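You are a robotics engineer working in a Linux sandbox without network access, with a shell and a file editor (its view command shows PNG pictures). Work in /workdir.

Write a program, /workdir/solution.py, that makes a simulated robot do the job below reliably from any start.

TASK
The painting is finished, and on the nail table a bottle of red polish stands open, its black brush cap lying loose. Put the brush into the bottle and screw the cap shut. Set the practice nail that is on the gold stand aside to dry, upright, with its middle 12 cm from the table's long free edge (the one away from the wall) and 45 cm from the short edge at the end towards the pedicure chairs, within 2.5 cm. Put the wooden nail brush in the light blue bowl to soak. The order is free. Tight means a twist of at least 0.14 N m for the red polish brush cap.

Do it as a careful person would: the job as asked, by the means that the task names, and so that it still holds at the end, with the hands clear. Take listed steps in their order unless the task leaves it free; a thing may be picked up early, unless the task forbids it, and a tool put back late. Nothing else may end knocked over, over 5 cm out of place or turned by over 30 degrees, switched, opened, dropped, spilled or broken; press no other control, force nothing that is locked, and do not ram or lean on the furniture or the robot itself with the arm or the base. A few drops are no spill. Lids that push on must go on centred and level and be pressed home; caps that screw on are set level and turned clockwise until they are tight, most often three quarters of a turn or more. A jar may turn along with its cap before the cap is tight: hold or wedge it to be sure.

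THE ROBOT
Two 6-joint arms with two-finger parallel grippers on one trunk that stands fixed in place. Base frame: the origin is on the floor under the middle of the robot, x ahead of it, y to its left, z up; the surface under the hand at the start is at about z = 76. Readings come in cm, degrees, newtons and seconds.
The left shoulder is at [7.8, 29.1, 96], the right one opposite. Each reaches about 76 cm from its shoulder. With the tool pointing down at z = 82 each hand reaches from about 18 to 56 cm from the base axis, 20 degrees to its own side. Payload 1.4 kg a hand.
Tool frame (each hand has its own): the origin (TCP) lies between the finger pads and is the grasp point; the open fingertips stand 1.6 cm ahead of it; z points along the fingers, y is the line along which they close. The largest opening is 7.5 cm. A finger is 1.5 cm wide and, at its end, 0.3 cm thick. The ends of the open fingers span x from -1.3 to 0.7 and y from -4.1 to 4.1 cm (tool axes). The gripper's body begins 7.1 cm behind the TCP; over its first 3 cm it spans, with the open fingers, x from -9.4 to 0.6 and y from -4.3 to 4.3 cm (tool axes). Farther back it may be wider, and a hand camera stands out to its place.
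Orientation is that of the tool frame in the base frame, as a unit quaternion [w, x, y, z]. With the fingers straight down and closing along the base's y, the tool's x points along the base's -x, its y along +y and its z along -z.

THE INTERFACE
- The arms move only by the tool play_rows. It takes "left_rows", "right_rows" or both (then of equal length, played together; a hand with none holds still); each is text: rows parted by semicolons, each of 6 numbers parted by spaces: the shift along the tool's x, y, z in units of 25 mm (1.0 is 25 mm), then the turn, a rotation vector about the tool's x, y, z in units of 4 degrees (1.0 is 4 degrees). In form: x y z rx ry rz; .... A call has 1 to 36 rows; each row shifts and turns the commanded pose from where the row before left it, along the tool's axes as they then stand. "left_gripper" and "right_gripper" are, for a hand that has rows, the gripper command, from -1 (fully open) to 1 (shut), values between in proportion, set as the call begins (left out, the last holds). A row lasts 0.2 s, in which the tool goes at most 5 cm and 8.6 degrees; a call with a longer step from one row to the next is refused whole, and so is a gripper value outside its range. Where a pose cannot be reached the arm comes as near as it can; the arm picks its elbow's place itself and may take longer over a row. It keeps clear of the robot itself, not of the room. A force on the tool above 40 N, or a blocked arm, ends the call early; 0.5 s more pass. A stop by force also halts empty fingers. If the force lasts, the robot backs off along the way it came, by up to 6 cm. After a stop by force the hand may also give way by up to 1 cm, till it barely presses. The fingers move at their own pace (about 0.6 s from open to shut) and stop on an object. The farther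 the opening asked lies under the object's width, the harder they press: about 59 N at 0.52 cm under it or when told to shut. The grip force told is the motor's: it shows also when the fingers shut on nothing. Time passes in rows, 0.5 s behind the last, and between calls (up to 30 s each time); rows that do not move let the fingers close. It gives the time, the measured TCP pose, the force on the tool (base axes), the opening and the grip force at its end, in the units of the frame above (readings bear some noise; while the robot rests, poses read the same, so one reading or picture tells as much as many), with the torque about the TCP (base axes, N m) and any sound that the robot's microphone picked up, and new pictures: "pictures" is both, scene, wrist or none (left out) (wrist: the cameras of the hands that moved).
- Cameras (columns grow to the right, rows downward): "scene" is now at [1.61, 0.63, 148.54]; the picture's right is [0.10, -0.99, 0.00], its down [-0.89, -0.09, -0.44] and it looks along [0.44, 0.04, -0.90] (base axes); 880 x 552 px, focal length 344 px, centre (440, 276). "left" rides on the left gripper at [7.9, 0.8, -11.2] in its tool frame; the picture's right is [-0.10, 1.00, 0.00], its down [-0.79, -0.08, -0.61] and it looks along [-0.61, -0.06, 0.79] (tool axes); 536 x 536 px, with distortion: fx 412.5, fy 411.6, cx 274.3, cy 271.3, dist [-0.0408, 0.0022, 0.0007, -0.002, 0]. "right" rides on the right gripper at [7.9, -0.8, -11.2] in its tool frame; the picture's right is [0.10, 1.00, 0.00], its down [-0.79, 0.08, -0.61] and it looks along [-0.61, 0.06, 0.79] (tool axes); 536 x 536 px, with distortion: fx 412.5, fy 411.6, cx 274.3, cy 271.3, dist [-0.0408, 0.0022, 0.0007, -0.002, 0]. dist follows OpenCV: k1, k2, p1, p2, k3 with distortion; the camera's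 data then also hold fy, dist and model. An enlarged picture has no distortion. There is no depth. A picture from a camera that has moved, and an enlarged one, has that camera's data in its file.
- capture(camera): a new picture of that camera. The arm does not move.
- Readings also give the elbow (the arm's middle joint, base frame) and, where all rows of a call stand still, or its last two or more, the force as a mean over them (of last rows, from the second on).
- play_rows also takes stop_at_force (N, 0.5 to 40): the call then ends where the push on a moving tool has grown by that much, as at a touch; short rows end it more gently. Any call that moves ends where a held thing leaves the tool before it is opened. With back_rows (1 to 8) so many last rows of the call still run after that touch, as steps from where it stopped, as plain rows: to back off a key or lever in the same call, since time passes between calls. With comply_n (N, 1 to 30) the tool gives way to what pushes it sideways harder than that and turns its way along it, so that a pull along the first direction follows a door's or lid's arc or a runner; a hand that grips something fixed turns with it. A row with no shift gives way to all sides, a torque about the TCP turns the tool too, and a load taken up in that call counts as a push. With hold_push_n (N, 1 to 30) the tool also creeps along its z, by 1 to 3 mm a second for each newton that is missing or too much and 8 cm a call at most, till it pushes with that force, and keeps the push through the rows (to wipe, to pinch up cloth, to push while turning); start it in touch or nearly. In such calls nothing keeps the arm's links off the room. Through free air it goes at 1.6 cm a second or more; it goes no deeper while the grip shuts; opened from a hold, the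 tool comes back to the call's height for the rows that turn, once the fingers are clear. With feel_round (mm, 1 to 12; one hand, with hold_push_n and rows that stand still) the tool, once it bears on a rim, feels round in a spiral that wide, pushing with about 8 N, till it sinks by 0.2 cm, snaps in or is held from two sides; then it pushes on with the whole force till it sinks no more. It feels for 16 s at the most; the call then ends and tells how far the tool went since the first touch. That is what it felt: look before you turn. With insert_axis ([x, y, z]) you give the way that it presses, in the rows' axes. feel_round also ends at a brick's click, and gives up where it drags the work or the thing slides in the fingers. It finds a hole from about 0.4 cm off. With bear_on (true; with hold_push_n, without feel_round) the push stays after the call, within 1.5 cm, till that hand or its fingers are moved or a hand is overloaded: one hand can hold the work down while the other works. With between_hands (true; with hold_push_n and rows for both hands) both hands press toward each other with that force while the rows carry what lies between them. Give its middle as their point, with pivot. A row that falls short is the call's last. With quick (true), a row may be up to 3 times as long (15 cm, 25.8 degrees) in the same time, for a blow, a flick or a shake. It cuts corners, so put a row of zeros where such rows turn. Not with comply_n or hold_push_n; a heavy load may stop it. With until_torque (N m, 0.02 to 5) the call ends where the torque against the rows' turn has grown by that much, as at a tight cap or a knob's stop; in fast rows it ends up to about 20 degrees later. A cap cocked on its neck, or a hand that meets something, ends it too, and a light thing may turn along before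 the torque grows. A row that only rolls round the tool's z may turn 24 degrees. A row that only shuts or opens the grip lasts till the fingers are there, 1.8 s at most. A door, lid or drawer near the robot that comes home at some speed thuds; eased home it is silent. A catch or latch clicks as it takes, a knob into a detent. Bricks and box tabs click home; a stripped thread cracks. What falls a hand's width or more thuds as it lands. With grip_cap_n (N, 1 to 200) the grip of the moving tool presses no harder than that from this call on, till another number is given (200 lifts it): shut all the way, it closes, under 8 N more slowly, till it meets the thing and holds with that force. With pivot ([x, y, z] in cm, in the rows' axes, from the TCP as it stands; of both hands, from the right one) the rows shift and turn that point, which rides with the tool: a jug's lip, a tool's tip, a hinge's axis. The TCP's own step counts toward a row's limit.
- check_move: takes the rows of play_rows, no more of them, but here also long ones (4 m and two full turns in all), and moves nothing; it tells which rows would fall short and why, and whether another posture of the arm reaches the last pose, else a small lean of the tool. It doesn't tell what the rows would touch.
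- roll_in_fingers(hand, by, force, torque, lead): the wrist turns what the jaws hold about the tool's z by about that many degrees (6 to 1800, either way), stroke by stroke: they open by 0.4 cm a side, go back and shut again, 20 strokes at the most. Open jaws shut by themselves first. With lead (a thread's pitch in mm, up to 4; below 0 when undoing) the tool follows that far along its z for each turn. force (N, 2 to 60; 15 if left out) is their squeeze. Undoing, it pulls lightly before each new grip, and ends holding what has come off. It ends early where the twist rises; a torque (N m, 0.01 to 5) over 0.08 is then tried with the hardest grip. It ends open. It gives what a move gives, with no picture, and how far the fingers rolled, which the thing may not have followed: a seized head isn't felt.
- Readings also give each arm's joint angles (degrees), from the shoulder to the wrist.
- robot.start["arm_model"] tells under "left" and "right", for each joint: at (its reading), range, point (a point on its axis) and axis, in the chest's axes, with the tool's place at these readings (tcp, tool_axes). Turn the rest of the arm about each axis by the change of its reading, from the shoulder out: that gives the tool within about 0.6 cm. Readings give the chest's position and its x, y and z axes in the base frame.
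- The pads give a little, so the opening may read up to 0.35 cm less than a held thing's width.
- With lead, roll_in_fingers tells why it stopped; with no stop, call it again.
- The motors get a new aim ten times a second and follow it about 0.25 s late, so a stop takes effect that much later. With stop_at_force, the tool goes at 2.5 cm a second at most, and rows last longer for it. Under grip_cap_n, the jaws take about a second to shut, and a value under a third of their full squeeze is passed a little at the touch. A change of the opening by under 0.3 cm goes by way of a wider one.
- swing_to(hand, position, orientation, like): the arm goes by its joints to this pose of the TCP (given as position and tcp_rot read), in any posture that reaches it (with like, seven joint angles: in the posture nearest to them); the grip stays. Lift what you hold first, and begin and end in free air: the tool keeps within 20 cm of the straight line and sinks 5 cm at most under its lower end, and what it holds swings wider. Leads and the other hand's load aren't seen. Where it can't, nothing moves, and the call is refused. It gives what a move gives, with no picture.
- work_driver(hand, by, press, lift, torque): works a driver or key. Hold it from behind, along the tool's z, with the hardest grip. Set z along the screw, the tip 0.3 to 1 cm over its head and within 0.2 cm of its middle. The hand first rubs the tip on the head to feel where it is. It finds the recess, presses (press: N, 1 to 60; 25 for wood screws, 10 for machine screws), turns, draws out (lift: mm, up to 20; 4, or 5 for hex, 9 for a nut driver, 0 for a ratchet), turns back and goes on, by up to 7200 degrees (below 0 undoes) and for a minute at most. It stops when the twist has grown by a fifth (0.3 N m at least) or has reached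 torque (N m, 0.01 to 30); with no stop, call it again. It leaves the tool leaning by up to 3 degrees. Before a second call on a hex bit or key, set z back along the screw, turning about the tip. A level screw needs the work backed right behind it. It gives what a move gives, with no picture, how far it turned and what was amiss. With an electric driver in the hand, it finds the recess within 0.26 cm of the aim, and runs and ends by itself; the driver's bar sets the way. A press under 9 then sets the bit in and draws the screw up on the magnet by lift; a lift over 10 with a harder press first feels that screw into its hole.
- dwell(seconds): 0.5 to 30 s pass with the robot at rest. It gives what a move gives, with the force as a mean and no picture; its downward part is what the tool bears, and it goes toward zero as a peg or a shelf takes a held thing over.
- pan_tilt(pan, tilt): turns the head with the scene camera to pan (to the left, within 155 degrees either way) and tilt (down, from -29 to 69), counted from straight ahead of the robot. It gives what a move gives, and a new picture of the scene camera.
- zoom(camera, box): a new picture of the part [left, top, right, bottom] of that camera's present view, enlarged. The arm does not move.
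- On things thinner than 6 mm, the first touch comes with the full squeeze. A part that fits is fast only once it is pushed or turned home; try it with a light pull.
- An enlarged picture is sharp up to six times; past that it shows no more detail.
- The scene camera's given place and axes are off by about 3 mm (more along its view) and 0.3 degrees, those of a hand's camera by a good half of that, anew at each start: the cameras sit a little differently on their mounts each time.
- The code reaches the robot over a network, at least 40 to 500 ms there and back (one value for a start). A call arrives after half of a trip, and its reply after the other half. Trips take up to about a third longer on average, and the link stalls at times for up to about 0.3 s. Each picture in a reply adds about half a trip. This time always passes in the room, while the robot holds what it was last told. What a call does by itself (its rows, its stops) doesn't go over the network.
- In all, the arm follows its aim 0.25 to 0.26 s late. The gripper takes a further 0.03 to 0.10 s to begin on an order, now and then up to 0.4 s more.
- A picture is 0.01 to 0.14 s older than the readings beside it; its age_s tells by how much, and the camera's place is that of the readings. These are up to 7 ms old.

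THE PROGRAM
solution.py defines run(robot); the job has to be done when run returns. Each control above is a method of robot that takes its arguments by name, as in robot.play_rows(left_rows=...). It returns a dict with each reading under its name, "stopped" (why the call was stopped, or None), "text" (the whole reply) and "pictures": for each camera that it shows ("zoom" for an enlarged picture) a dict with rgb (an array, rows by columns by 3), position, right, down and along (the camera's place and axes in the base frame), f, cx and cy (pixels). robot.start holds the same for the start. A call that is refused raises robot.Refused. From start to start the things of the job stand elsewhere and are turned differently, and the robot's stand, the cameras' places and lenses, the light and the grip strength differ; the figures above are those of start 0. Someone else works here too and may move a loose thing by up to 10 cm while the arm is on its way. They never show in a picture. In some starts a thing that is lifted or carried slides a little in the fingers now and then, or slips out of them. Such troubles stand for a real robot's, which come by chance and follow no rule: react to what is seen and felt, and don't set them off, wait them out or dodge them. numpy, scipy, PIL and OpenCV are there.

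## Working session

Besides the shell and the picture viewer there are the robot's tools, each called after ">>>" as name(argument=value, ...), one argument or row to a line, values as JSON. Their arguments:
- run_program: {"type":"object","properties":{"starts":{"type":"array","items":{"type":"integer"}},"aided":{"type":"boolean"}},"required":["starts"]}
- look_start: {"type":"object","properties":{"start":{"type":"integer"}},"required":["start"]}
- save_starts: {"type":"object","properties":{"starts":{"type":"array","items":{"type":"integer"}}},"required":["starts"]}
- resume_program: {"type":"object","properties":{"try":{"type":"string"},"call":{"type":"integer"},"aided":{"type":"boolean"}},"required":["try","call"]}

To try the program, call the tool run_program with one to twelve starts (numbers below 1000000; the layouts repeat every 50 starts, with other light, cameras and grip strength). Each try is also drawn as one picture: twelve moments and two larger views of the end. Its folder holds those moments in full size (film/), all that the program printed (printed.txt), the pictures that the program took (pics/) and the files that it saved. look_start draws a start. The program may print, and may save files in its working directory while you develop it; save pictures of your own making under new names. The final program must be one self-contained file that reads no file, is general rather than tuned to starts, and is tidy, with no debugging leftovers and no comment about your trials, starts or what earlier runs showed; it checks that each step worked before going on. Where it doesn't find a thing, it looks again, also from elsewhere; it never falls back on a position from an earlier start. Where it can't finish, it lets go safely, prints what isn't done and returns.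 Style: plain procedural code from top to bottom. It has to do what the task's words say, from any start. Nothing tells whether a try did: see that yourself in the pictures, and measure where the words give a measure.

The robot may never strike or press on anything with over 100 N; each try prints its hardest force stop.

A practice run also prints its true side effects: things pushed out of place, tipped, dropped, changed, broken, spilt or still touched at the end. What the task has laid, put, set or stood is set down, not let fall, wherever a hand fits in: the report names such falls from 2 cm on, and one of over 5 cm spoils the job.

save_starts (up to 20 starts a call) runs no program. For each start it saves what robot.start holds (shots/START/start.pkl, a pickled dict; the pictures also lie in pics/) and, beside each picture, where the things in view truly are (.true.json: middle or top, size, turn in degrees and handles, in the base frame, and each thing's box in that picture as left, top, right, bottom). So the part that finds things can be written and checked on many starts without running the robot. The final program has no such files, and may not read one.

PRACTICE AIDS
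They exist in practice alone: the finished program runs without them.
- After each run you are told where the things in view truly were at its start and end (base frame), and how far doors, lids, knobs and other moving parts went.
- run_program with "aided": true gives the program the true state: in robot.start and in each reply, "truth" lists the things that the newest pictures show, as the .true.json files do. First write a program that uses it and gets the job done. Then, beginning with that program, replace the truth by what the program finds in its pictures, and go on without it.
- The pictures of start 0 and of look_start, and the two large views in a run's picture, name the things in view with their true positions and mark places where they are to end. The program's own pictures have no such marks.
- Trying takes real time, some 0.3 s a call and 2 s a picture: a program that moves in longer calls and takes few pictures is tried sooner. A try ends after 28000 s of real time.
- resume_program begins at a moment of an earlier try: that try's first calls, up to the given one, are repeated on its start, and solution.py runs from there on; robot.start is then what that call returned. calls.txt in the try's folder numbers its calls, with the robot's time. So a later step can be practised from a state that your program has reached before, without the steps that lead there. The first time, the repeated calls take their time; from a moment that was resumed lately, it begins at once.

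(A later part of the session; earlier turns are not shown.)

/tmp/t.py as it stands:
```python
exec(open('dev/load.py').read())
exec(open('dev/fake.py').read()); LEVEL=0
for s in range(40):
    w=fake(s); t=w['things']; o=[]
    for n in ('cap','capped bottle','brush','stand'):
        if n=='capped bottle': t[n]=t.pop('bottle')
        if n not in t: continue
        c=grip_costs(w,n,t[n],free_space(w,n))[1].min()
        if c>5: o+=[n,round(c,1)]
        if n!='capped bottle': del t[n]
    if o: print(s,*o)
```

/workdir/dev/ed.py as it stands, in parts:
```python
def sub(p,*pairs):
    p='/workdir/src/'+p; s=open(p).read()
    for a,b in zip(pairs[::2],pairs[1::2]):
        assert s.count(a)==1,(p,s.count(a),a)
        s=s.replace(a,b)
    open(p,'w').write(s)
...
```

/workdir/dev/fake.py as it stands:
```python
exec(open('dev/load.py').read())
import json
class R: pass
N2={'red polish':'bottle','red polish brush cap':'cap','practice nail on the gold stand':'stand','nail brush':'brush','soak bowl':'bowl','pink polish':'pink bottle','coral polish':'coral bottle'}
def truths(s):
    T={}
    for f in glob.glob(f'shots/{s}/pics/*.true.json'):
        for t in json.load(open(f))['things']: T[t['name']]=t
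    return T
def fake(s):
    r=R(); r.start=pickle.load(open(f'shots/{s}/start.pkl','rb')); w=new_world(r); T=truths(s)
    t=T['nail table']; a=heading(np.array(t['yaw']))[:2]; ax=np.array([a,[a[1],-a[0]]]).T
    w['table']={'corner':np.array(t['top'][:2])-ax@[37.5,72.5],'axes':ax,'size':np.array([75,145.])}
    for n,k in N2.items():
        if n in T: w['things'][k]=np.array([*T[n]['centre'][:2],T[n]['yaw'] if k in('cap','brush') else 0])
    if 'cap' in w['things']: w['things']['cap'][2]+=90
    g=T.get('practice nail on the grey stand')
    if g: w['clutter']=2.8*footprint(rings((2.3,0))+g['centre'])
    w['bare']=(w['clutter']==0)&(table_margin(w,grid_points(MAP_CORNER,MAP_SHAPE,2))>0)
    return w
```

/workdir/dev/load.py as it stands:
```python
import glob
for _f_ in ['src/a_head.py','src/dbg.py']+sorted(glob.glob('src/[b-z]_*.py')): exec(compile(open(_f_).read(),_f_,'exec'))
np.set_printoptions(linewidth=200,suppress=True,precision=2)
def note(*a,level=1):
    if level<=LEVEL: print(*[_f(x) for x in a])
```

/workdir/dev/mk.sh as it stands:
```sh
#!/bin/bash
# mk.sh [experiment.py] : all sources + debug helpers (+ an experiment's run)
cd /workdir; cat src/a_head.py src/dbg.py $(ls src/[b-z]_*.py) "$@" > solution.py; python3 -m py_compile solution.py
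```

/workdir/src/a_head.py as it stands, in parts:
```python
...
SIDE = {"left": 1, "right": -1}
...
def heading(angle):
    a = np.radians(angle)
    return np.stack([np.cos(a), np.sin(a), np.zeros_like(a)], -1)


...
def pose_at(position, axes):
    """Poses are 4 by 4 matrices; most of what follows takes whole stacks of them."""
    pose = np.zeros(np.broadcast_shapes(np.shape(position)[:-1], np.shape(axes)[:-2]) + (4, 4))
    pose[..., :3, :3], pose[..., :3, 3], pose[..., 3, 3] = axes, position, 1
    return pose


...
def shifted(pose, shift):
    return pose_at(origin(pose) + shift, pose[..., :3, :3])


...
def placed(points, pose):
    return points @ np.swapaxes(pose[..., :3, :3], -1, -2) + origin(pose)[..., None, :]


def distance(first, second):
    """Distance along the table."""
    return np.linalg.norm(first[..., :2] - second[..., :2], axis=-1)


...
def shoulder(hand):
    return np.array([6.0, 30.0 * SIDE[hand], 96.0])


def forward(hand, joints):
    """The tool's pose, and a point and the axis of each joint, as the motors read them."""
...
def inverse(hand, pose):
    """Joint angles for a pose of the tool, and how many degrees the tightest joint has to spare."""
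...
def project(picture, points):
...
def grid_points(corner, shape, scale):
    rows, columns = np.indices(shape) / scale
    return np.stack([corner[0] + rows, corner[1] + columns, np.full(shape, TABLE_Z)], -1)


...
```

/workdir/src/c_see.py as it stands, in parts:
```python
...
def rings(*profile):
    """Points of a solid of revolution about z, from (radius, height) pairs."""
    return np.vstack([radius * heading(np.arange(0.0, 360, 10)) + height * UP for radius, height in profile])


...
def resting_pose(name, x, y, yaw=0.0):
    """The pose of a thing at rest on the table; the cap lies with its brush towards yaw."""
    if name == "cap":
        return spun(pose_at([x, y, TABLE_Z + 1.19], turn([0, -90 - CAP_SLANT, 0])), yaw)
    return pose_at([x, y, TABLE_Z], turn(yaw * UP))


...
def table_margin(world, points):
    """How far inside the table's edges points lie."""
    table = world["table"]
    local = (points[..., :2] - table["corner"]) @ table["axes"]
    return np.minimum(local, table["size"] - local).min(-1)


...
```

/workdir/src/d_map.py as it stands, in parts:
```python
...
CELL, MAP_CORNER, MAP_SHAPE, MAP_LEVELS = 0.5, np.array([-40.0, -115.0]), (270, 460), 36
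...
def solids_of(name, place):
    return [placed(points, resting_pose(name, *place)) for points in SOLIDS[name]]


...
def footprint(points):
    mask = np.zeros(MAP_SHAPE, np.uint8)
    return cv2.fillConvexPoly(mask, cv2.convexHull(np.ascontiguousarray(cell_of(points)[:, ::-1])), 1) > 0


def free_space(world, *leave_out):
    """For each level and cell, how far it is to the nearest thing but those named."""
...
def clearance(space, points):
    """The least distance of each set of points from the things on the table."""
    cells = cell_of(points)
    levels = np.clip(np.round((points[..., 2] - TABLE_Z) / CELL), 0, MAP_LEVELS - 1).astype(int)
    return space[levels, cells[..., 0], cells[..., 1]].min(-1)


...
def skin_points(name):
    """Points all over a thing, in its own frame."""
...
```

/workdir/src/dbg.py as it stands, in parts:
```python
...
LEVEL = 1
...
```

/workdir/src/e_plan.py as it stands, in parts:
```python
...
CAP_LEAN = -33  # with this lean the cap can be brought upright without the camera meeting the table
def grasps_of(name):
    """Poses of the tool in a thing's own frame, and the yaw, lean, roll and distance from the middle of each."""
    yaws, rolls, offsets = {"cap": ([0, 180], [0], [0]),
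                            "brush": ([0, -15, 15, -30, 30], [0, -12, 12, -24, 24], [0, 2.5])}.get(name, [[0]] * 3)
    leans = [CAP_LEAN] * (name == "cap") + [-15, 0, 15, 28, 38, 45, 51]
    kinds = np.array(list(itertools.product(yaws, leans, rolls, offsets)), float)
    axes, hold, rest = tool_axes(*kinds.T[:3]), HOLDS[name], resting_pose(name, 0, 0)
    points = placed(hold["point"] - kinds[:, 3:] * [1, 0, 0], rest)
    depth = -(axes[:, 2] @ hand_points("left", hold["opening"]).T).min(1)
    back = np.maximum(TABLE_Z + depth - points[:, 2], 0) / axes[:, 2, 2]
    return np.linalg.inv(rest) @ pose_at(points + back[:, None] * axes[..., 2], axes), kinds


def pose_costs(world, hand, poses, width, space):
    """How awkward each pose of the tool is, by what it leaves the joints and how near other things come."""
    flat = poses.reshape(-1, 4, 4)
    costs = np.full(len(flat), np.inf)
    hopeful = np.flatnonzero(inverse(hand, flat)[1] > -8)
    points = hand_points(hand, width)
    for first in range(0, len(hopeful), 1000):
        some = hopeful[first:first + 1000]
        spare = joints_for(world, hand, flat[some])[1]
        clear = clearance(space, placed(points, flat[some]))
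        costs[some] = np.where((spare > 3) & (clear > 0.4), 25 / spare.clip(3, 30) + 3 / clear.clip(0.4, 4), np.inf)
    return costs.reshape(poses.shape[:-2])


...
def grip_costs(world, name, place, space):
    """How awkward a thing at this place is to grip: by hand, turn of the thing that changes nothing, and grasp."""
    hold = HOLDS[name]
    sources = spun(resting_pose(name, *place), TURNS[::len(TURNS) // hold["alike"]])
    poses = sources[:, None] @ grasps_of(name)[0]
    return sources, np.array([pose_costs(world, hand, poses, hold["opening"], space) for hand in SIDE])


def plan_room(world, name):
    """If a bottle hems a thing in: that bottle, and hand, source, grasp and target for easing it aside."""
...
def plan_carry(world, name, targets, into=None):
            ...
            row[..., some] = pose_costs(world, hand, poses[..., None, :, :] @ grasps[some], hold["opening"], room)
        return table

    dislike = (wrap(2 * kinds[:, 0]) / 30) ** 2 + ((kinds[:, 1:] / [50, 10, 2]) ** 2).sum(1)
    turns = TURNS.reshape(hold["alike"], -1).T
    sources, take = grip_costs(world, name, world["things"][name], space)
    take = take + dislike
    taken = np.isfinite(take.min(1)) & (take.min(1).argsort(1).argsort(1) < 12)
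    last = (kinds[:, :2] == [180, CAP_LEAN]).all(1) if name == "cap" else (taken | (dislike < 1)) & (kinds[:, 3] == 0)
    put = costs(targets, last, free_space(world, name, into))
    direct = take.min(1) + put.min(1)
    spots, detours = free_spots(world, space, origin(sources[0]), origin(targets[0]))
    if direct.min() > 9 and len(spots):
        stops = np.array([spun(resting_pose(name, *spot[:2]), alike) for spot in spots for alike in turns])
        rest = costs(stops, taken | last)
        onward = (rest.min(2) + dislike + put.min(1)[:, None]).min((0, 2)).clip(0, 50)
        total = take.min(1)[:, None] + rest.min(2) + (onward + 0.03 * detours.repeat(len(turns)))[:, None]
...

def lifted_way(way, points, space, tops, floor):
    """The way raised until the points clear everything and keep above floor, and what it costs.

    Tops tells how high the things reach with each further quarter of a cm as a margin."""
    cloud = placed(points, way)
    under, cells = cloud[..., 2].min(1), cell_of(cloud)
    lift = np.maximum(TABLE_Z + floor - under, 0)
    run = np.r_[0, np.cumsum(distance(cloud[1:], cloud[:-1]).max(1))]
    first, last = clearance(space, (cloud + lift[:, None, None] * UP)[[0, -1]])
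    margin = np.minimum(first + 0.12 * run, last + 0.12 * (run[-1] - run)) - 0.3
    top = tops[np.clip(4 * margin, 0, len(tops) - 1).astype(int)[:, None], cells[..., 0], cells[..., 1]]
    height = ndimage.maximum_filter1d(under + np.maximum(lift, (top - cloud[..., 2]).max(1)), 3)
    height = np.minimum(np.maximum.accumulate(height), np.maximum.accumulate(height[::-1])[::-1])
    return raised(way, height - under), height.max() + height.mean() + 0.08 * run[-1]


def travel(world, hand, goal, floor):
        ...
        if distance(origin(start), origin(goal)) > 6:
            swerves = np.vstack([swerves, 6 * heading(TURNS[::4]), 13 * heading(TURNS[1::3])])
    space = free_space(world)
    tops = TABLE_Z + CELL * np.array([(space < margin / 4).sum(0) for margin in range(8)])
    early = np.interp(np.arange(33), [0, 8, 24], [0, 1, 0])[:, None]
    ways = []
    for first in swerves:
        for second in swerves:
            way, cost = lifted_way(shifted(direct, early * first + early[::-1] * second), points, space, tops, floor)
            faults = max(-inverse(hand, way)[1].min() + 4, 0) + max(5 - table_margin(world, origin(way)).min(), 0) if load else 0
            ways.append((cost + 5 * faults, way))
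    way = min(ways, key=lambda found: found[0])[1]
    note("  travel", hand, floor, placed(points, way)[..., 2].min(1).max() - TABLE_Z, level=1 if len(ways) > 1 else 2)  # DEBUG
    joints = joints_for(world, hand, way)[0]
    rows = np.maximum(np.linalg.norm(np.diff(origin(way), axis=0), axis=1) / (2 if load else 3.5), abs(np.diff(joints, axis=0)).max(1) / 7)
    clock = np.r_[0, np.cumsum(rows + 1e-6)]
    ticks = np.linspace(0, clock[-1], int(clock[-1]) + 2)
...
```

```bash
cd /workdir; cat > /tmp/t4.py <<'E'
exec(open('dev/fake.py').read()); LEVEL=0
import sys
rng=np.random.default_rng(0)
for n in sys.argv[1:]:
  bad=[];tot=0
  for s in range(40):
    w=fake(s); t=w['things']
    if n not in t: continue
    if n=='stand': t.pop('brush')
    space=free_space(w,n)
    for k in range(8):
        p=t[n]+rng.uniform(7,10)*heading(np.array(rng.uniform(0,360)))
        if clearance(space,placed(skin_points(n),resting_pose(n,*p)))<1 or table_margin(w,p)<5: continue
        tot+=1
        if np.isinf(grip_costs(w,n,p,space)[1].min()):
            w2={**w,'things':{**t,n:p}}
            if not plan_room(w2,n): bad.append((s,p.round(0),round(min(distance(p,shoulder(h)) for h in SIDE))))
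  print(n,len(bad),tot,bad)
E
python3 /tmp/t4.py brush stand cap
sed -i 's/\[0, 2.5\])}/[0, 2.5, 4.2])}/' src/e_plan.py; python3 /tmp/t4.py brush; grep -n "do not get down" -B12 runs/033_start11/more.txt | cut -c1-200 | head -60
```

```text
brush 6 275 [(1, array([ 80.,  17., -20.]), 75), (3, array([ 77.,  16., -91.]), 72), (3, array([ 75.,  15., -91.]), 71), (21, array([ 75.,   6., -97.]), 73), (21, array([ 75.,   2., -97.]), 75), (21, array([ 73.,  10., -97.]), 70)]
stand 10 203 [(2, array([71.,  1.,  0.]), 71), (2, array([69.,  1.,  0.]), 69), (9, array([70., -3.,  0.]), 70), (23, array([70., -3.,  0.]), 69), (30, array([71.,  2.,  0.]), 70), (30, array([70.,  3.,  0.]), 69), (34, array([73., -8.,  0.]), 70), (34, array([70.,  6.,  0.]), 69), (34, array([74.,  1.,  0.]), 74), (36, array([70., -3.,  0.]), 69)]
cap 14 205 [(0, array([37., -7., 93.]), 39), (6, array([ 54., -12.,  90.]), 52), (9, array([ 44., -22.,  90.]), 39), (12, array([ 59., -18.,  90.]), 54), (16, array([ 52., -13.,  90.]), 49), (21, array([ 45., -18.,  90.]), 40), (24, array([ 56., -15.,  90.]), 52), (26, array([59., -4., 90.]), 59), (29, array([ 45., -17.,  90.]), 41), (29, array([ 43., -17.,  90.]), 40), (31, array([ 62.,  -6., 135.]), 60), (36, array([ 62.,  -2., 135.]), 62), (37, array([ 51., -18.,  90.]), 46), (37, array([ 49., -18.,  90.]), 45)]
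brush 6 275 [(1, array([ 80.,  17., -20.]), 75), (3, array([ 77.,  16., -91.]), 72), (3, array([ 75.,  15., -91.]), 71), (21, array([ 75.,   6., -97.]), 73), (21, array([ 75.,   2., -97.]), 75), (21, array([ 73.,  10., -97.]), 70)]
351-   drive left [1. 1. 1. -1. -0.61 1.] [-0.03 -0.12 0.19 -0.12 -0.06 0.02] [0.04 0.14 0.05 0.06 -0.24 0.05] [0.23 0.43 0.24 0.38 0.16 0.14]
352-  move left [41.47 18.79 82.9] [-0.02 -0.04 -0.04]
353-   drive left [0.7 1. 1. -1. -1. 1.] [-0.12 1.07 -0. -0.15 0.24 0.04] [0.02 0.06 0.16 -0.01 -0.28 0.07] [0.22 0.39 0.29 0.42 0.17 0.15]
354-  move left [41.47 18.79 80.1] [0.28 -0.1 0.7]
355-   drive left [-0.6 1. 0.86 -1. 1. 1.] [0.07 1.08 -0.11 0.57 0.25 -0.16] [-0.05 0.48 0.16 -0.1 -0.14 0.09] [0.19 0.6 0.29 0.46 0.1 0.16]
356-  move left [41.47 18.79 80.1] [0.42 -0.01 0.51]
357-   drive left [0.06 1. -0.33 1. 1. -0.64] [-0.13 0.88 0.08 0.27 0.15 -0.16] [-0.01 0.9 0.1 0.24 0.01 -0.01] [0.18 0.81 0.27 0.29 0.17 0.11]
358-  move left [41.47 18.79 80.1] [0.34 -0.1 0.48]
359-   drive left [-1. 1. 0.44 1. 1. -1.] [0.06 0.68 0.38 -0.23 0.05 0.04] [-0.09 1.32 0.14 0.4 0.1 -0.11] [0.18 1.02 0.26 0.38 0.22 0.14]
360-  move left [41.47 18.79 80.1] [0.33 0.04 0.5]
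361-   drive left [-0.33 1. 1. -1. 1. 0.] [-0.33 1.66 0.66 0.4 -0.05 0.04] [-0.05 1.73 0.37 0.27 0.13 -0.09] [0.16 1.1 0.31 0.31 0.24 0.13]
362-  move left [41.47 18.79 78.7] [0.85 -0.14 1.01]
363:SETBACK 233.60 the fingers do not get down round the capped bottle
--
441-   drive left [-1. -1. -1. 1. -0.25 -0.95] [0.07 -0.2 0.44 -0.3 0.07 0.1] [-0.15 0.05 -0.36 0.23 -0.18 -0.24] [0.13 0.89 0.36 0.33 0.13 0.15]
442-  move left [41.58 18.72 82.9] [0.13 0.03 0.08]
443-   drive left [-0.1 1. 1. -1. 0.46 0.23] [0.09 0.89 0.53 -0.3 -0.03 0.12] [-0.11 -0.07 -0.1 0.05 -0.13 -0.18] [0.11 0.95 0.23 0.24 0.12 0.12]
444-  move left [41.58 18.72 80.1] [0.43 0.1 0.64]
445-   drive left [0.97 1. 1. -1. 0.19 1.] [0.01 0.77 0.34 0.39 -0.03 0.13] [-0.06 0.35 0.22 -0.13 -0.15 -0.11] [0.11 1.1 0.39 0.33 0.12 0.13]
446-  move left [41.58 18.72 80.1] [0.49 0.02 0.43]
447-   drive left [1. 1. 1. 1. -0.08 1.] [-0.09 0.77 0.04 0.79 -0.03 -0.17] [-0.05 0.77 0.42 0.1 -0.16 -0.03] [0.11 1.1 0.49 0.21 0.12 0.16]
448-  move left [41.58 18.72 80.1] [0.46 -0.03 0.27]
449-   drive left [0.21 1. 1. 1. -0.35 -0.69] [-0.08 0.67 0.25 0.49 -0.03 0.03] [-0.1 1.19 0.45 0.52 -0.18 -0.14] [0.09 1.1 0.51 0.42 0.12 0.11]
450-  move left [41.58 18.72 80.1] [0.43 -0.01 0.3]
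451-   drive left [-0.49 1. 1. -1. -0.63 -0.31] [-0.37 1.95 -0.08 0.62 0.17 0.04] [-0.15 1.59 0.6 0.82 -0.2 -0.12] [0.08 1.1 0.58 0.56 0.12 0.11]
452-  move left [41.58 18.72 78.7] [0.65 -0.23 1.05]
453:SETBACK 265.20 the fingers do not get down round the capped bottle
```

```bash
cd /workdir; ls runs/033_start11 | tr '\n' ' '; ls runs/033_start11/pics | grep scene.png | tr '\n' ' '; cat > dev/t_map.py <<'E'
exec(open('dev/load.py').read())
import sys
from PIL import Image
ims=[]
for f in sys.argv[1:]:
    w=pickle.load(open(f,'rb')); h=w['clutter']
    im=cv2.applyColorMap((h/11*255).astype(np.uint8),cv2.COLORMAP_JET)[...,::-1].copy(); im[h==0]=255
    im[table_margin(w,grid_points(MAP_CORNER,MAP_SHAPE,2))<0]=200
    for n,p in w['things'].items():
        for s in solids_of(n,p): im[footprint(s)]=0
    ims.append(cv2.resize(im[::-1,::-1][:210,40:420],None,fx=2,fy=2,interpolation=cv2.INTER_NEAREST))
Image.fromarray(np.vstack(ims)).save('/tmp/map.png')
E
python3 dev/t_map.py $(ls runs/033_start11/world*.pkl | sed -n 3p)
```

```text
calls.txt cap147.pkl cap156.pkl film film.png log.txt more.txt pics printed.txt sight156.pkl sight170.pkl sight450.pkl solution.py trace.txt world082.pkl world124.pkl world210.pkl world241.pkl world272.pkl world319.pkl world361.pkl world416.pkl world625.pkl 000_scene.png 004_scene.png 005_scene.png 006_scene.png 010_scene.png 011_scene.png 012_scene.png 013_scene.png 014_scene.png 050_scene.png 053_scene.png 061_scene.png 071_scene.png 082_scene.png 085_scene.png 098_scene.png 109_scene.png 145_scene.png 156_scene.png 159_scene.png 169_scene.png 179_scene.png 182_scene.png 193_scene.png 203_scene.png 206_scene.png 214_scene.png 223_scene.png 233_scene.png 236_scene.png 245_scene.png 252_scene.png 263_scene.png 266_scene.png 274_scene.png 282_scene.png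 292_scene.png 295_scene.png 303_scene.png 440_scene.png 
```

View /tmp/map.png

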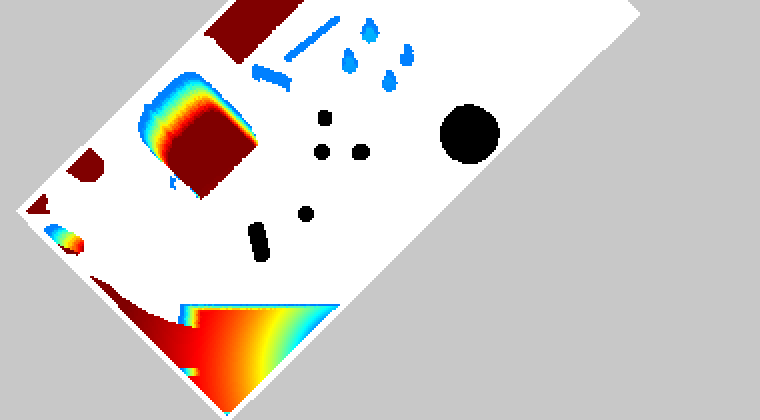

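```bash
cd /workdir; grep -n "" runs/033_start11/calls.txt | sed -n 175,195p | cut -c1-120; cat dev/mont.py; python3 - <<'E'
from PIL import Image
a=Image.open('/workdir/runs/033_start11/pics/182_scene.png'); b=Image.open('/workdir/runs/033_start11/pics/169_scene.png')
o=Image.new('RGB',(1200,660))
o.paste(a.crop((150,100,450,430)).resize((600,660),Image.LANCZOS),(0,0)); o.paste(b.crop((150,100,450,430)).resize((600,660),Image.LANCZOS),(600,0)); o.save('/tmp/a.png')
E
```

```text
175:175 274.4 s zoom
176:176 274.8 s zoom
177:177 275.6 s zoom
178:178 276.1 s zoom
179:179 276.6 s zoom
180:180 283.1 s play_rows
181:181 284.8 s play_rows
182:182 285.1 s capture
183:183 285.6 s capture
184:184 287.5 s play_rows
185:185 287.8 s capture
186:186 288.2 s capture
187:187 289.5 s play_rows
188:188 290.6 s play_rows
189:189 291.6 s play_rows
190:190 293.0 s play_rows
191:191 296.1 s play_rows
192:192 302.1 s play_rows
193:193 302.4 s capture
194:194 302.9 s capture
195:195 304.0 s play_rows
import sys,cv2,numpy as np
# mont.py out cols scale files...
out,cols,sc=sys.argv[1],int(sys.argv[2]),float(sys.argv[3])
ims=[]
for f in sys.argv[4:]:
    crop=None
    if ':' in f: f,c=f.split(':'); crop=[int(x) for x in c.split(',')]
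    im=cv2.imread(f)
    if crop: im=im[crop[1]:crop[3],crop[0]:crop[2]]
    im=cv2.resize(im,None,fx=sc,fy=sc,interpolation=cv2.INTER_AREA if sc<1 else cv2.INTER_CUBIC)
    cv2.putText(im,f.split('/')[-1][:-4],(3,12),0,0.4,(0,255,0),1)
    ims.append(im)
h=max(i.shape[0] for i in ims); w=max(i.shape[1] for i in ims)
rows=(len(ims)+cols-1)//cols
M=np.zeros((rows*h,cols*w,3),np.uint8)
for k,i in enumerate(ims): M[(k//cols)*h:(k//cols)*h+i.shape[0],(k%cols)*w:(k%cols)*w+i.shape[1]]=i
cv2.imwrite(out,M)
```

View /tmp/a.png

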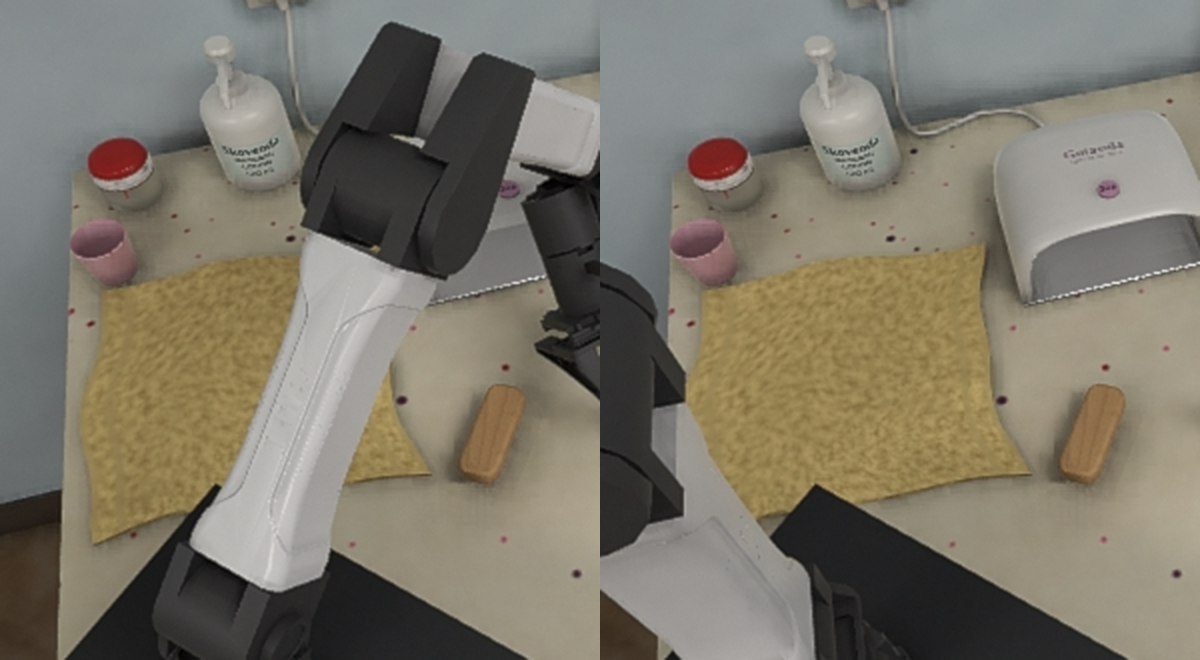

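```bash
cd /workdir; grep -n "again capped" -B4 runs/033_start11/more.txt | grep -v drive| cut -c1-200; python3 dev/mont.py /tmp/a.png 2 1 runs/033_start11/pics/186_left.png runs/033_start11/pics/296_left.png; python3 - <<'E'
import json,glob
for f in glob.glob('shots/11/pics/*scene.true.json'):
    for t in json.load(open(f))['things']:
        if 'lamp' in t['name']: print(t)
E
```

```text
346-   bare coral bottle 0.00
347-look left 13 13 105.34 [0.07 0.04 0.03 0.06 0.01 0.09] [0.49 0.45 -0.13 -1.85 -2.65 -4.49]
348-    part capped bottle black [41.21 18.34 5.54] 0.50 0.71
349-    part capped bottle red [41.21 18.34 5.54] 0.56 0.20
350:  again capped bottle [-0.06 0. 11.06] 0.71 13
--
434-   bare coral bottle 0.00
435-look left 12 12 96.54 [-0.04 -0.15 0.04 0.07 -0.04 -0.11] [0.41 0.26 -0.08 -1.95 -2.73 -4.64]
436-    part capped bottle black [41.32 18.27 8.16] 0.56 0.74
437-    part capped bottle red [41.32 18.27 8.16] 0.53 0.18
438:  again capped bottle [-0.08 0. 9.99] 0.80 12
--
798-   bare coral bottle 0.19
799-look left 12 12 97.72 [0.05 0.06 -0.01 -0. 0.02 0.1] [0.35 0.23 -0.12 -0.39 -3.11 -4.48]
800-    part capped bottle black [41.34 18.25 15.29] 0.50 0.74
801-    part capped bottle red [41.34 18.25 15.29] 0.53 0.19
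802:  again capped bottle [-0.07 -0.01 6.05] 0.71 12
{'name': 'nail lamp key', 'centre': [53.7, 39.6, 85.9], 'handles': [[53.7, 39.6, 86.1]], 'moves': 'slides', 'axis': [0.0, 0.0, -1.0], 'now': -0.0, 'shut_open': [0.0, 0.2], 'box': [310, 101, 322, 112]}
{'name': 'nail lamp', 'centre': [56.6, 42.4, 80.8], 'size': [16.0, 21.0, 9.7], 'yaw': 45.0, 'tilt': 0, 'foot_top_z': [76.0, 85.7], 'box': [251, 59, 384, 178]}
{'name': 'nail lamp plug', 'centre': [60.4, 70.2, 96.0], 'size': [3.6, 4.0, 4.0], 'yaw': -45.0, 'tilt': 90, 'foot_top_z': [94.0, 98.0], 'box': [139, 0, 167, 20]}[ WARN:0@0.008] global loadsave.cpp:275 findDecoder imread_('runs/033_start11/pics/186_left.png'): can't open/read file: check file path/integrity
Traceback (most recent call last):
  File "/workdir/dev/mont.py", line 10, in <module>
    im=cv2.resize(im,None,fx=sc,fy=sc,interpolation=cv2.INTER_AREA if sc<1 else cv2.INTER_CUBIC)
cv2.error: OpenCV(4.12.0) /io/opencv/modules/imgproc/src/resize.cpp:4208: error: (-215:Assertion failed) !ssize.empty() in function 'resize'
```

View /tmp/a.png

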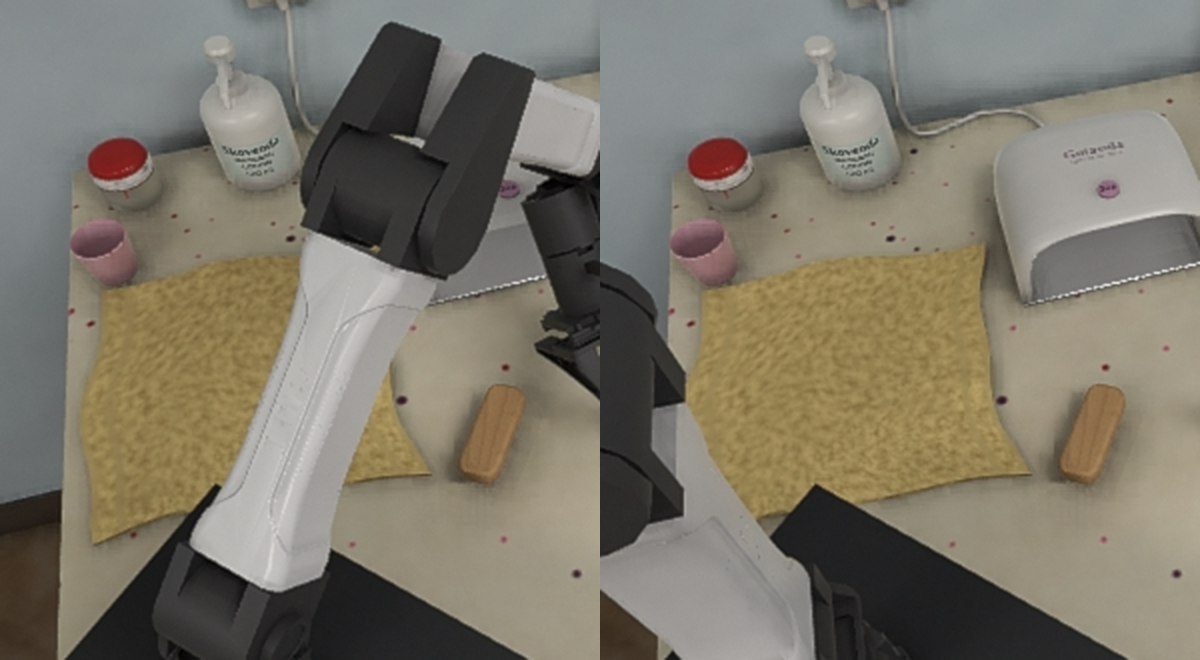

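```bash
cd /workdir; ls runs/033_start11/pics | sed -n '250,270p' | tr '\n' ' '; sed -n 1,12p dev/t_find.py; cat > /tmp/t5.py <<'E'
exec(open('dev/load.py').read())
import json
from PIL import Image
out=[]
for s in (0,5,19):
    st=pickle.load(open(f'shots/{s}/start.pkl','rb')); p=st['pictures']['scene']; im=cv2.resize(p['rgb'],None,fx=3,fy=3,interpolation=cv2.INTER_CUBIC)
    im=(255*(im/255.)**0.6).astype(np.uint8)
    for h in SIDE:
        j=np.delete(np.array(st[h+'_joint angles']),2); P,pts,hg=forward(h,j)
        for k in range(-10,11,2):
            cv2.circle(im,tuple((project(p,pts[4]-SIDE[h]*k*hg[4])*3+1).astype(int)),2,(255,0,0) if k>0 else (0,255,0),-1)
            cv2.circle(im,tuple((project(p,pts[3]+k*hg[3])*3+1).astype(int)),2,(0,0,255),-1)
        c=(project(p,pts[4])*3).astype(int); out.append(np.pad(im,((200,200),(200,200),(0,0)))[c[1]:c[1]+400,c[0]:c[0]+400])
Image.fromarray(np.vstack([np.hstack(out[::2]),np.hstack(out[1::2])])).save('/tmp/a.png')
E
python3 /tmp/t5.py
```

```text
258_zoom.png 259_zoom.json 259_zoom.png 263_scene.json 263_scene.png 264_left.json 264_left.png 266_scene.json 266_scene.png 267_left.json 267_left.png 274_scene.json 274_scene.png 275_left.json 275_left.png 282_scene.json 282_scene.png 283_zoom.json 283_zoom.png 284_zoom.json 284_zoom.png exec(open('dev/load.py').read())
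import sys,json
def pic(f):
    j=json.load(open(f[:-4]+'.json')); p={k:(np.array(v,float) if isinstance(v,list) else v) for k,v in j.items()}; p['rgb']=cv2.imread(f)[...,::-1].copy(); return pTraceback (most recent call last):
  File "/tmp/t5.py", line 14, in <module>
    Image.fromarray(np.vstack([np.hstack(out[::2]),np.hstack(out[1::2])])).save('/tmp/a.png')
                    ~~~~~~~~~^^^^^^^^^^^^^^^^^^^^^^^^^^^^^^^^^^^^^^^^^^^^
    return _nx.concatenate(arrs, 0, dtype=dtype, casting=casting)
           ~~~~~~~~~~~~~~~^^^^^^^^^^^^^^^^^^^^^^^^^^^^^^^^^^^^^^^
ValueError: all the input array dimensions except for the concatenation axis must match exactly, but along dimension 1, the array at index 0 has size 800 and the array at index 1 has size 1200
```

View /tmp/a.png

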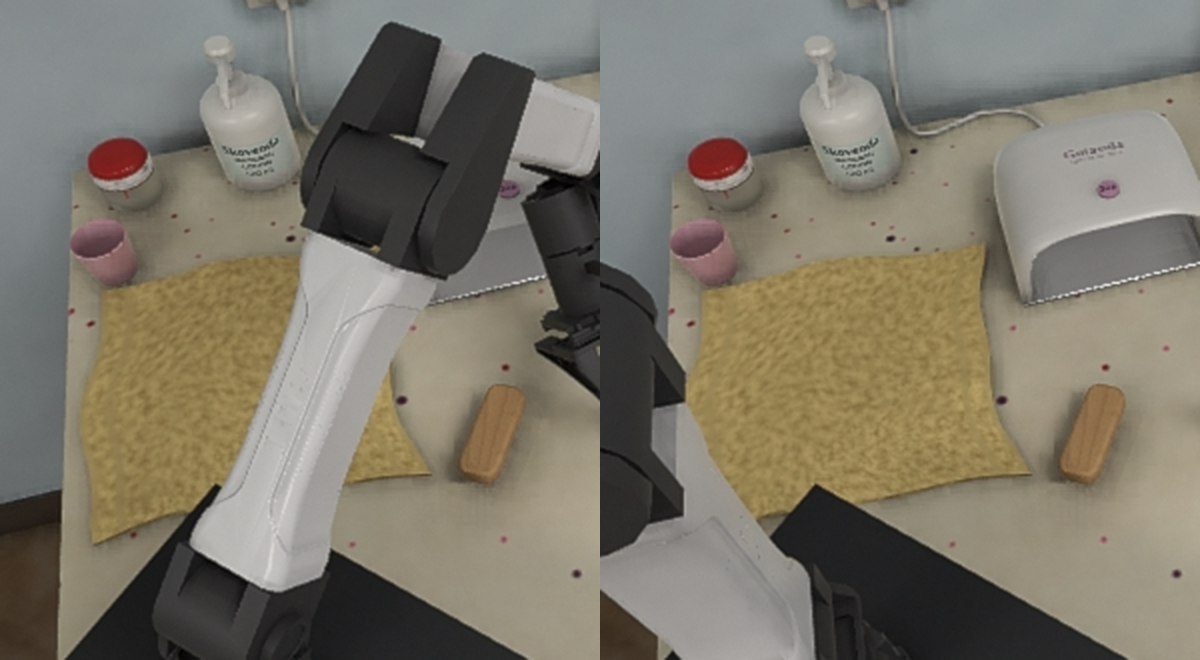

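```bash
cd /workdir; rm /tmp/a.png; sed -i 's/for s in (0,5,19)/for s in (0,5,7)/; s/c=(project(p,pts\[4\])\*3).astype(int);/c=(project(p,pts[4])*3).astype(int).clip(0,np.array(im.shape[1::-1]));/' /tmp/t5.py; python3 /tmp/t5.py && echo ok
```

```text
ok
```

View /tmp/a.png

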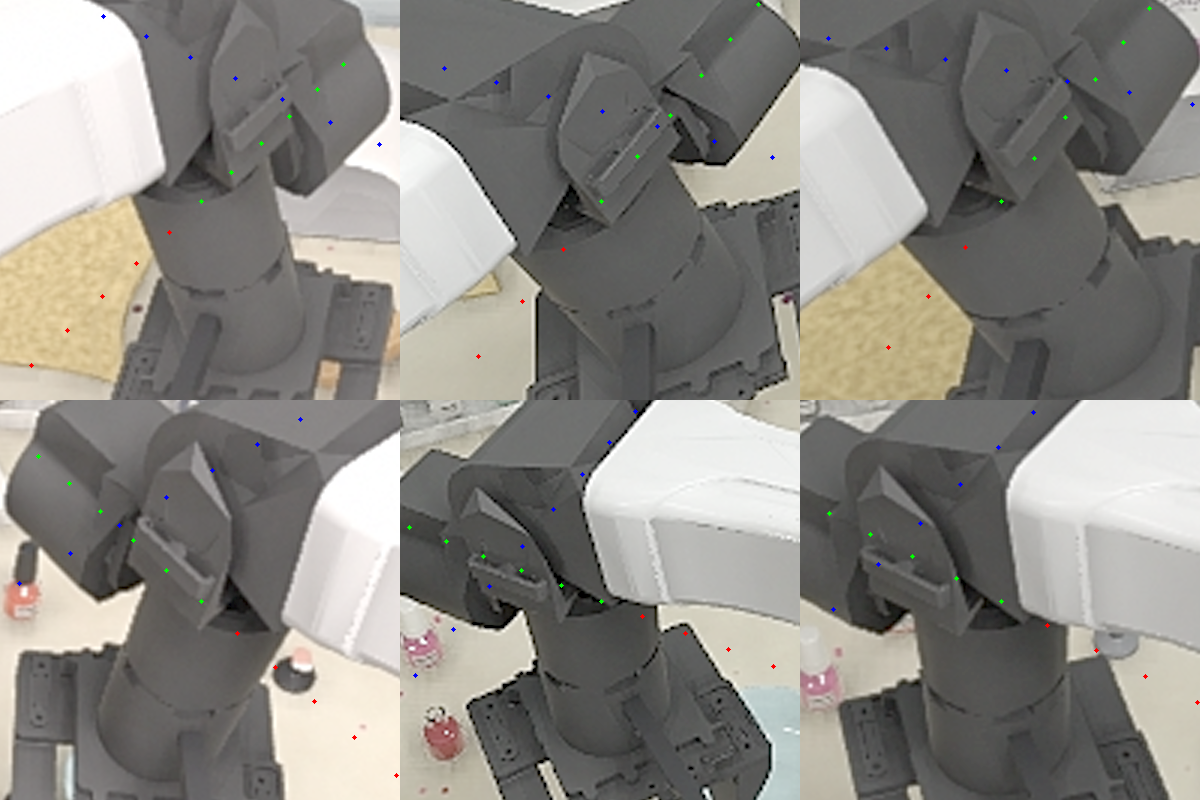

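```bash
cd /workdir; python3 - <<'E'
exec(open('/workdir/dev/ed.py').read())
s=open('src/d_map.py').read().rstrip('\n')+'''


def hand_cloud(hand, poses, points):
    """Where points of the tool frame lie at these poses, along with the motor that juts out from the wrist."""
    _, pivots, hinges = forward(hand, inverse(hand, poses)[0])
    across, outward = hinges[:, 3], SIDE[hand] * hinges[:, 4]
    motor = pose_at(pivots[:, 4], np.stack([across, np.cross(outward, across), outward], -1))
    return np.concatenate([placed(points, poses), placed(rings((3.8, 4), (3.8, 7), (3.8, 9.8))[::3], motor)], 1)


'''
open('src/d_map.py','w').write(s)
sub('e_plan.py','clear = clearance(space, placed(points, flat[some]))','clear = clearance(space, hand_cloud(hand, flat[some], points))',
'def lifted_way(way, points, space','def lifted_way(hand, way, points, space','    cloud = placed(points, way)\n','    cloud = hand_cloud(hand, way, points)\n',
'lifted_way(shifted(direct','lifted_way(hand, shifted(direct',
'"cap": ([0, 180], [0], [0])','"cap": ([0, 180, -22, 22, 158, 202], [0, -12, 12], [0])',
'(kinds[:, :2] == [180, CAP_LEAN]).all(1)','(kinds == [180, CAP_LEAN, 0, 0]).all(1)')
E
python3 /tmp/t4.py cap; python3 /tmp/t.py; cat dev/t_reach.py; python3 dev/t_reach.py 2>&1 | cut -c1-110
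```

```text
cap 6 212 [(0, array([53., -7., 93.]), 52), (9, array([ 43., -21.,  90.]), 38), (9, array([ 44., -22.,  90.]), 39), (16, array([ 53., -14.,  90.]), 49), (27, array([ 50., -22.,  90.]), 45), (29, array([ 44., -18.,  90.]), 40)]
2 stand inf
3 capped bottle 5.6
9 stand 5.2
exec(open('dev/fake.py').read())
LEVEL=0
for s in range(0,40):
    w=fake(s); b=w['things']['bottle']
    w['things']['capped bottle']=w['things'].pop('bottle'); w['things'].pop('cap',0); t=time.time()
    try: p=plan_screwing(w)
    except RuntimeError: print(s,None); continue
    d=distance(p[0],b)
    if d: print(s,b[:2],p[0][:2],'%.0f'%d,p[1],p[2],np.ptp(p[3]),'%.1fs'%(time.time()-t))
1 [62.4 10.9] [44. 14.] 19 left 70.0 60.0 0.4s
2 [49.2  1.9] [41. 11.] 12 left 70.0 60.0 0.5s
3 [64.9  0.7] [44.  8.] 22 left 70.0 60.0 0.4s
5 [54.9  0.3] [44. 11.] 15 left 70.0 60.0 0.4s
6 [56.8  7.6] [41. 14.] 17 left 70.0 60.0 0.6s
7 [50.7  9.4] [41.  8.] 10 left 60.0 60.0 0.5s
8 [52.5 18.5] [44. 17.] 9 left 70.0 60.0 0.4s
9 [32.6 -6.7] [41. -4.] 9 right 300.0 60.0 0.5s
10 [38.2  6.8] [38. 20.] 13 left 70.0 60.0 0.5s
14 [54.6  4.6] [44. 14.] 14 left 70.0 60.0 0.5s
16 [54.8  7.3] [41. 17.] 17 left 70.0 60.0 0.5s
19 [ 35.2 -38.7] [ 35. -19.] 20 right 280.0 60.0 0.5s
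24 [58.7 18.3] [44. 14.] 15 left 70.0 60.0 0.4s
27 [54.4  0.4] [35. 17.] 26 left 80.0 60.0 0.4s
29 [49.5 12. ] [35. 14.] 15 left 90.0 60.0 0.5s
33 [35.  -3.2] [41. -1.] 6 right 300.0 60.0 0.5s
34 [40.9 14. ] [41.  5.] 9 left 60.0 60.0 0.5s
35 [46.  12.9] [41. 17.] 6 left 70.0 60.0 0.6s
38 [52.8  7. ] [38. 11.] 15 left 70.0 60.0 0.5s
39 [57.2  8.5] [41. -1.] 19 right 300.0 40.0 0.5s
```

```bash
cd /workdir; dev/mk.sh
```

```text
(no output)
```

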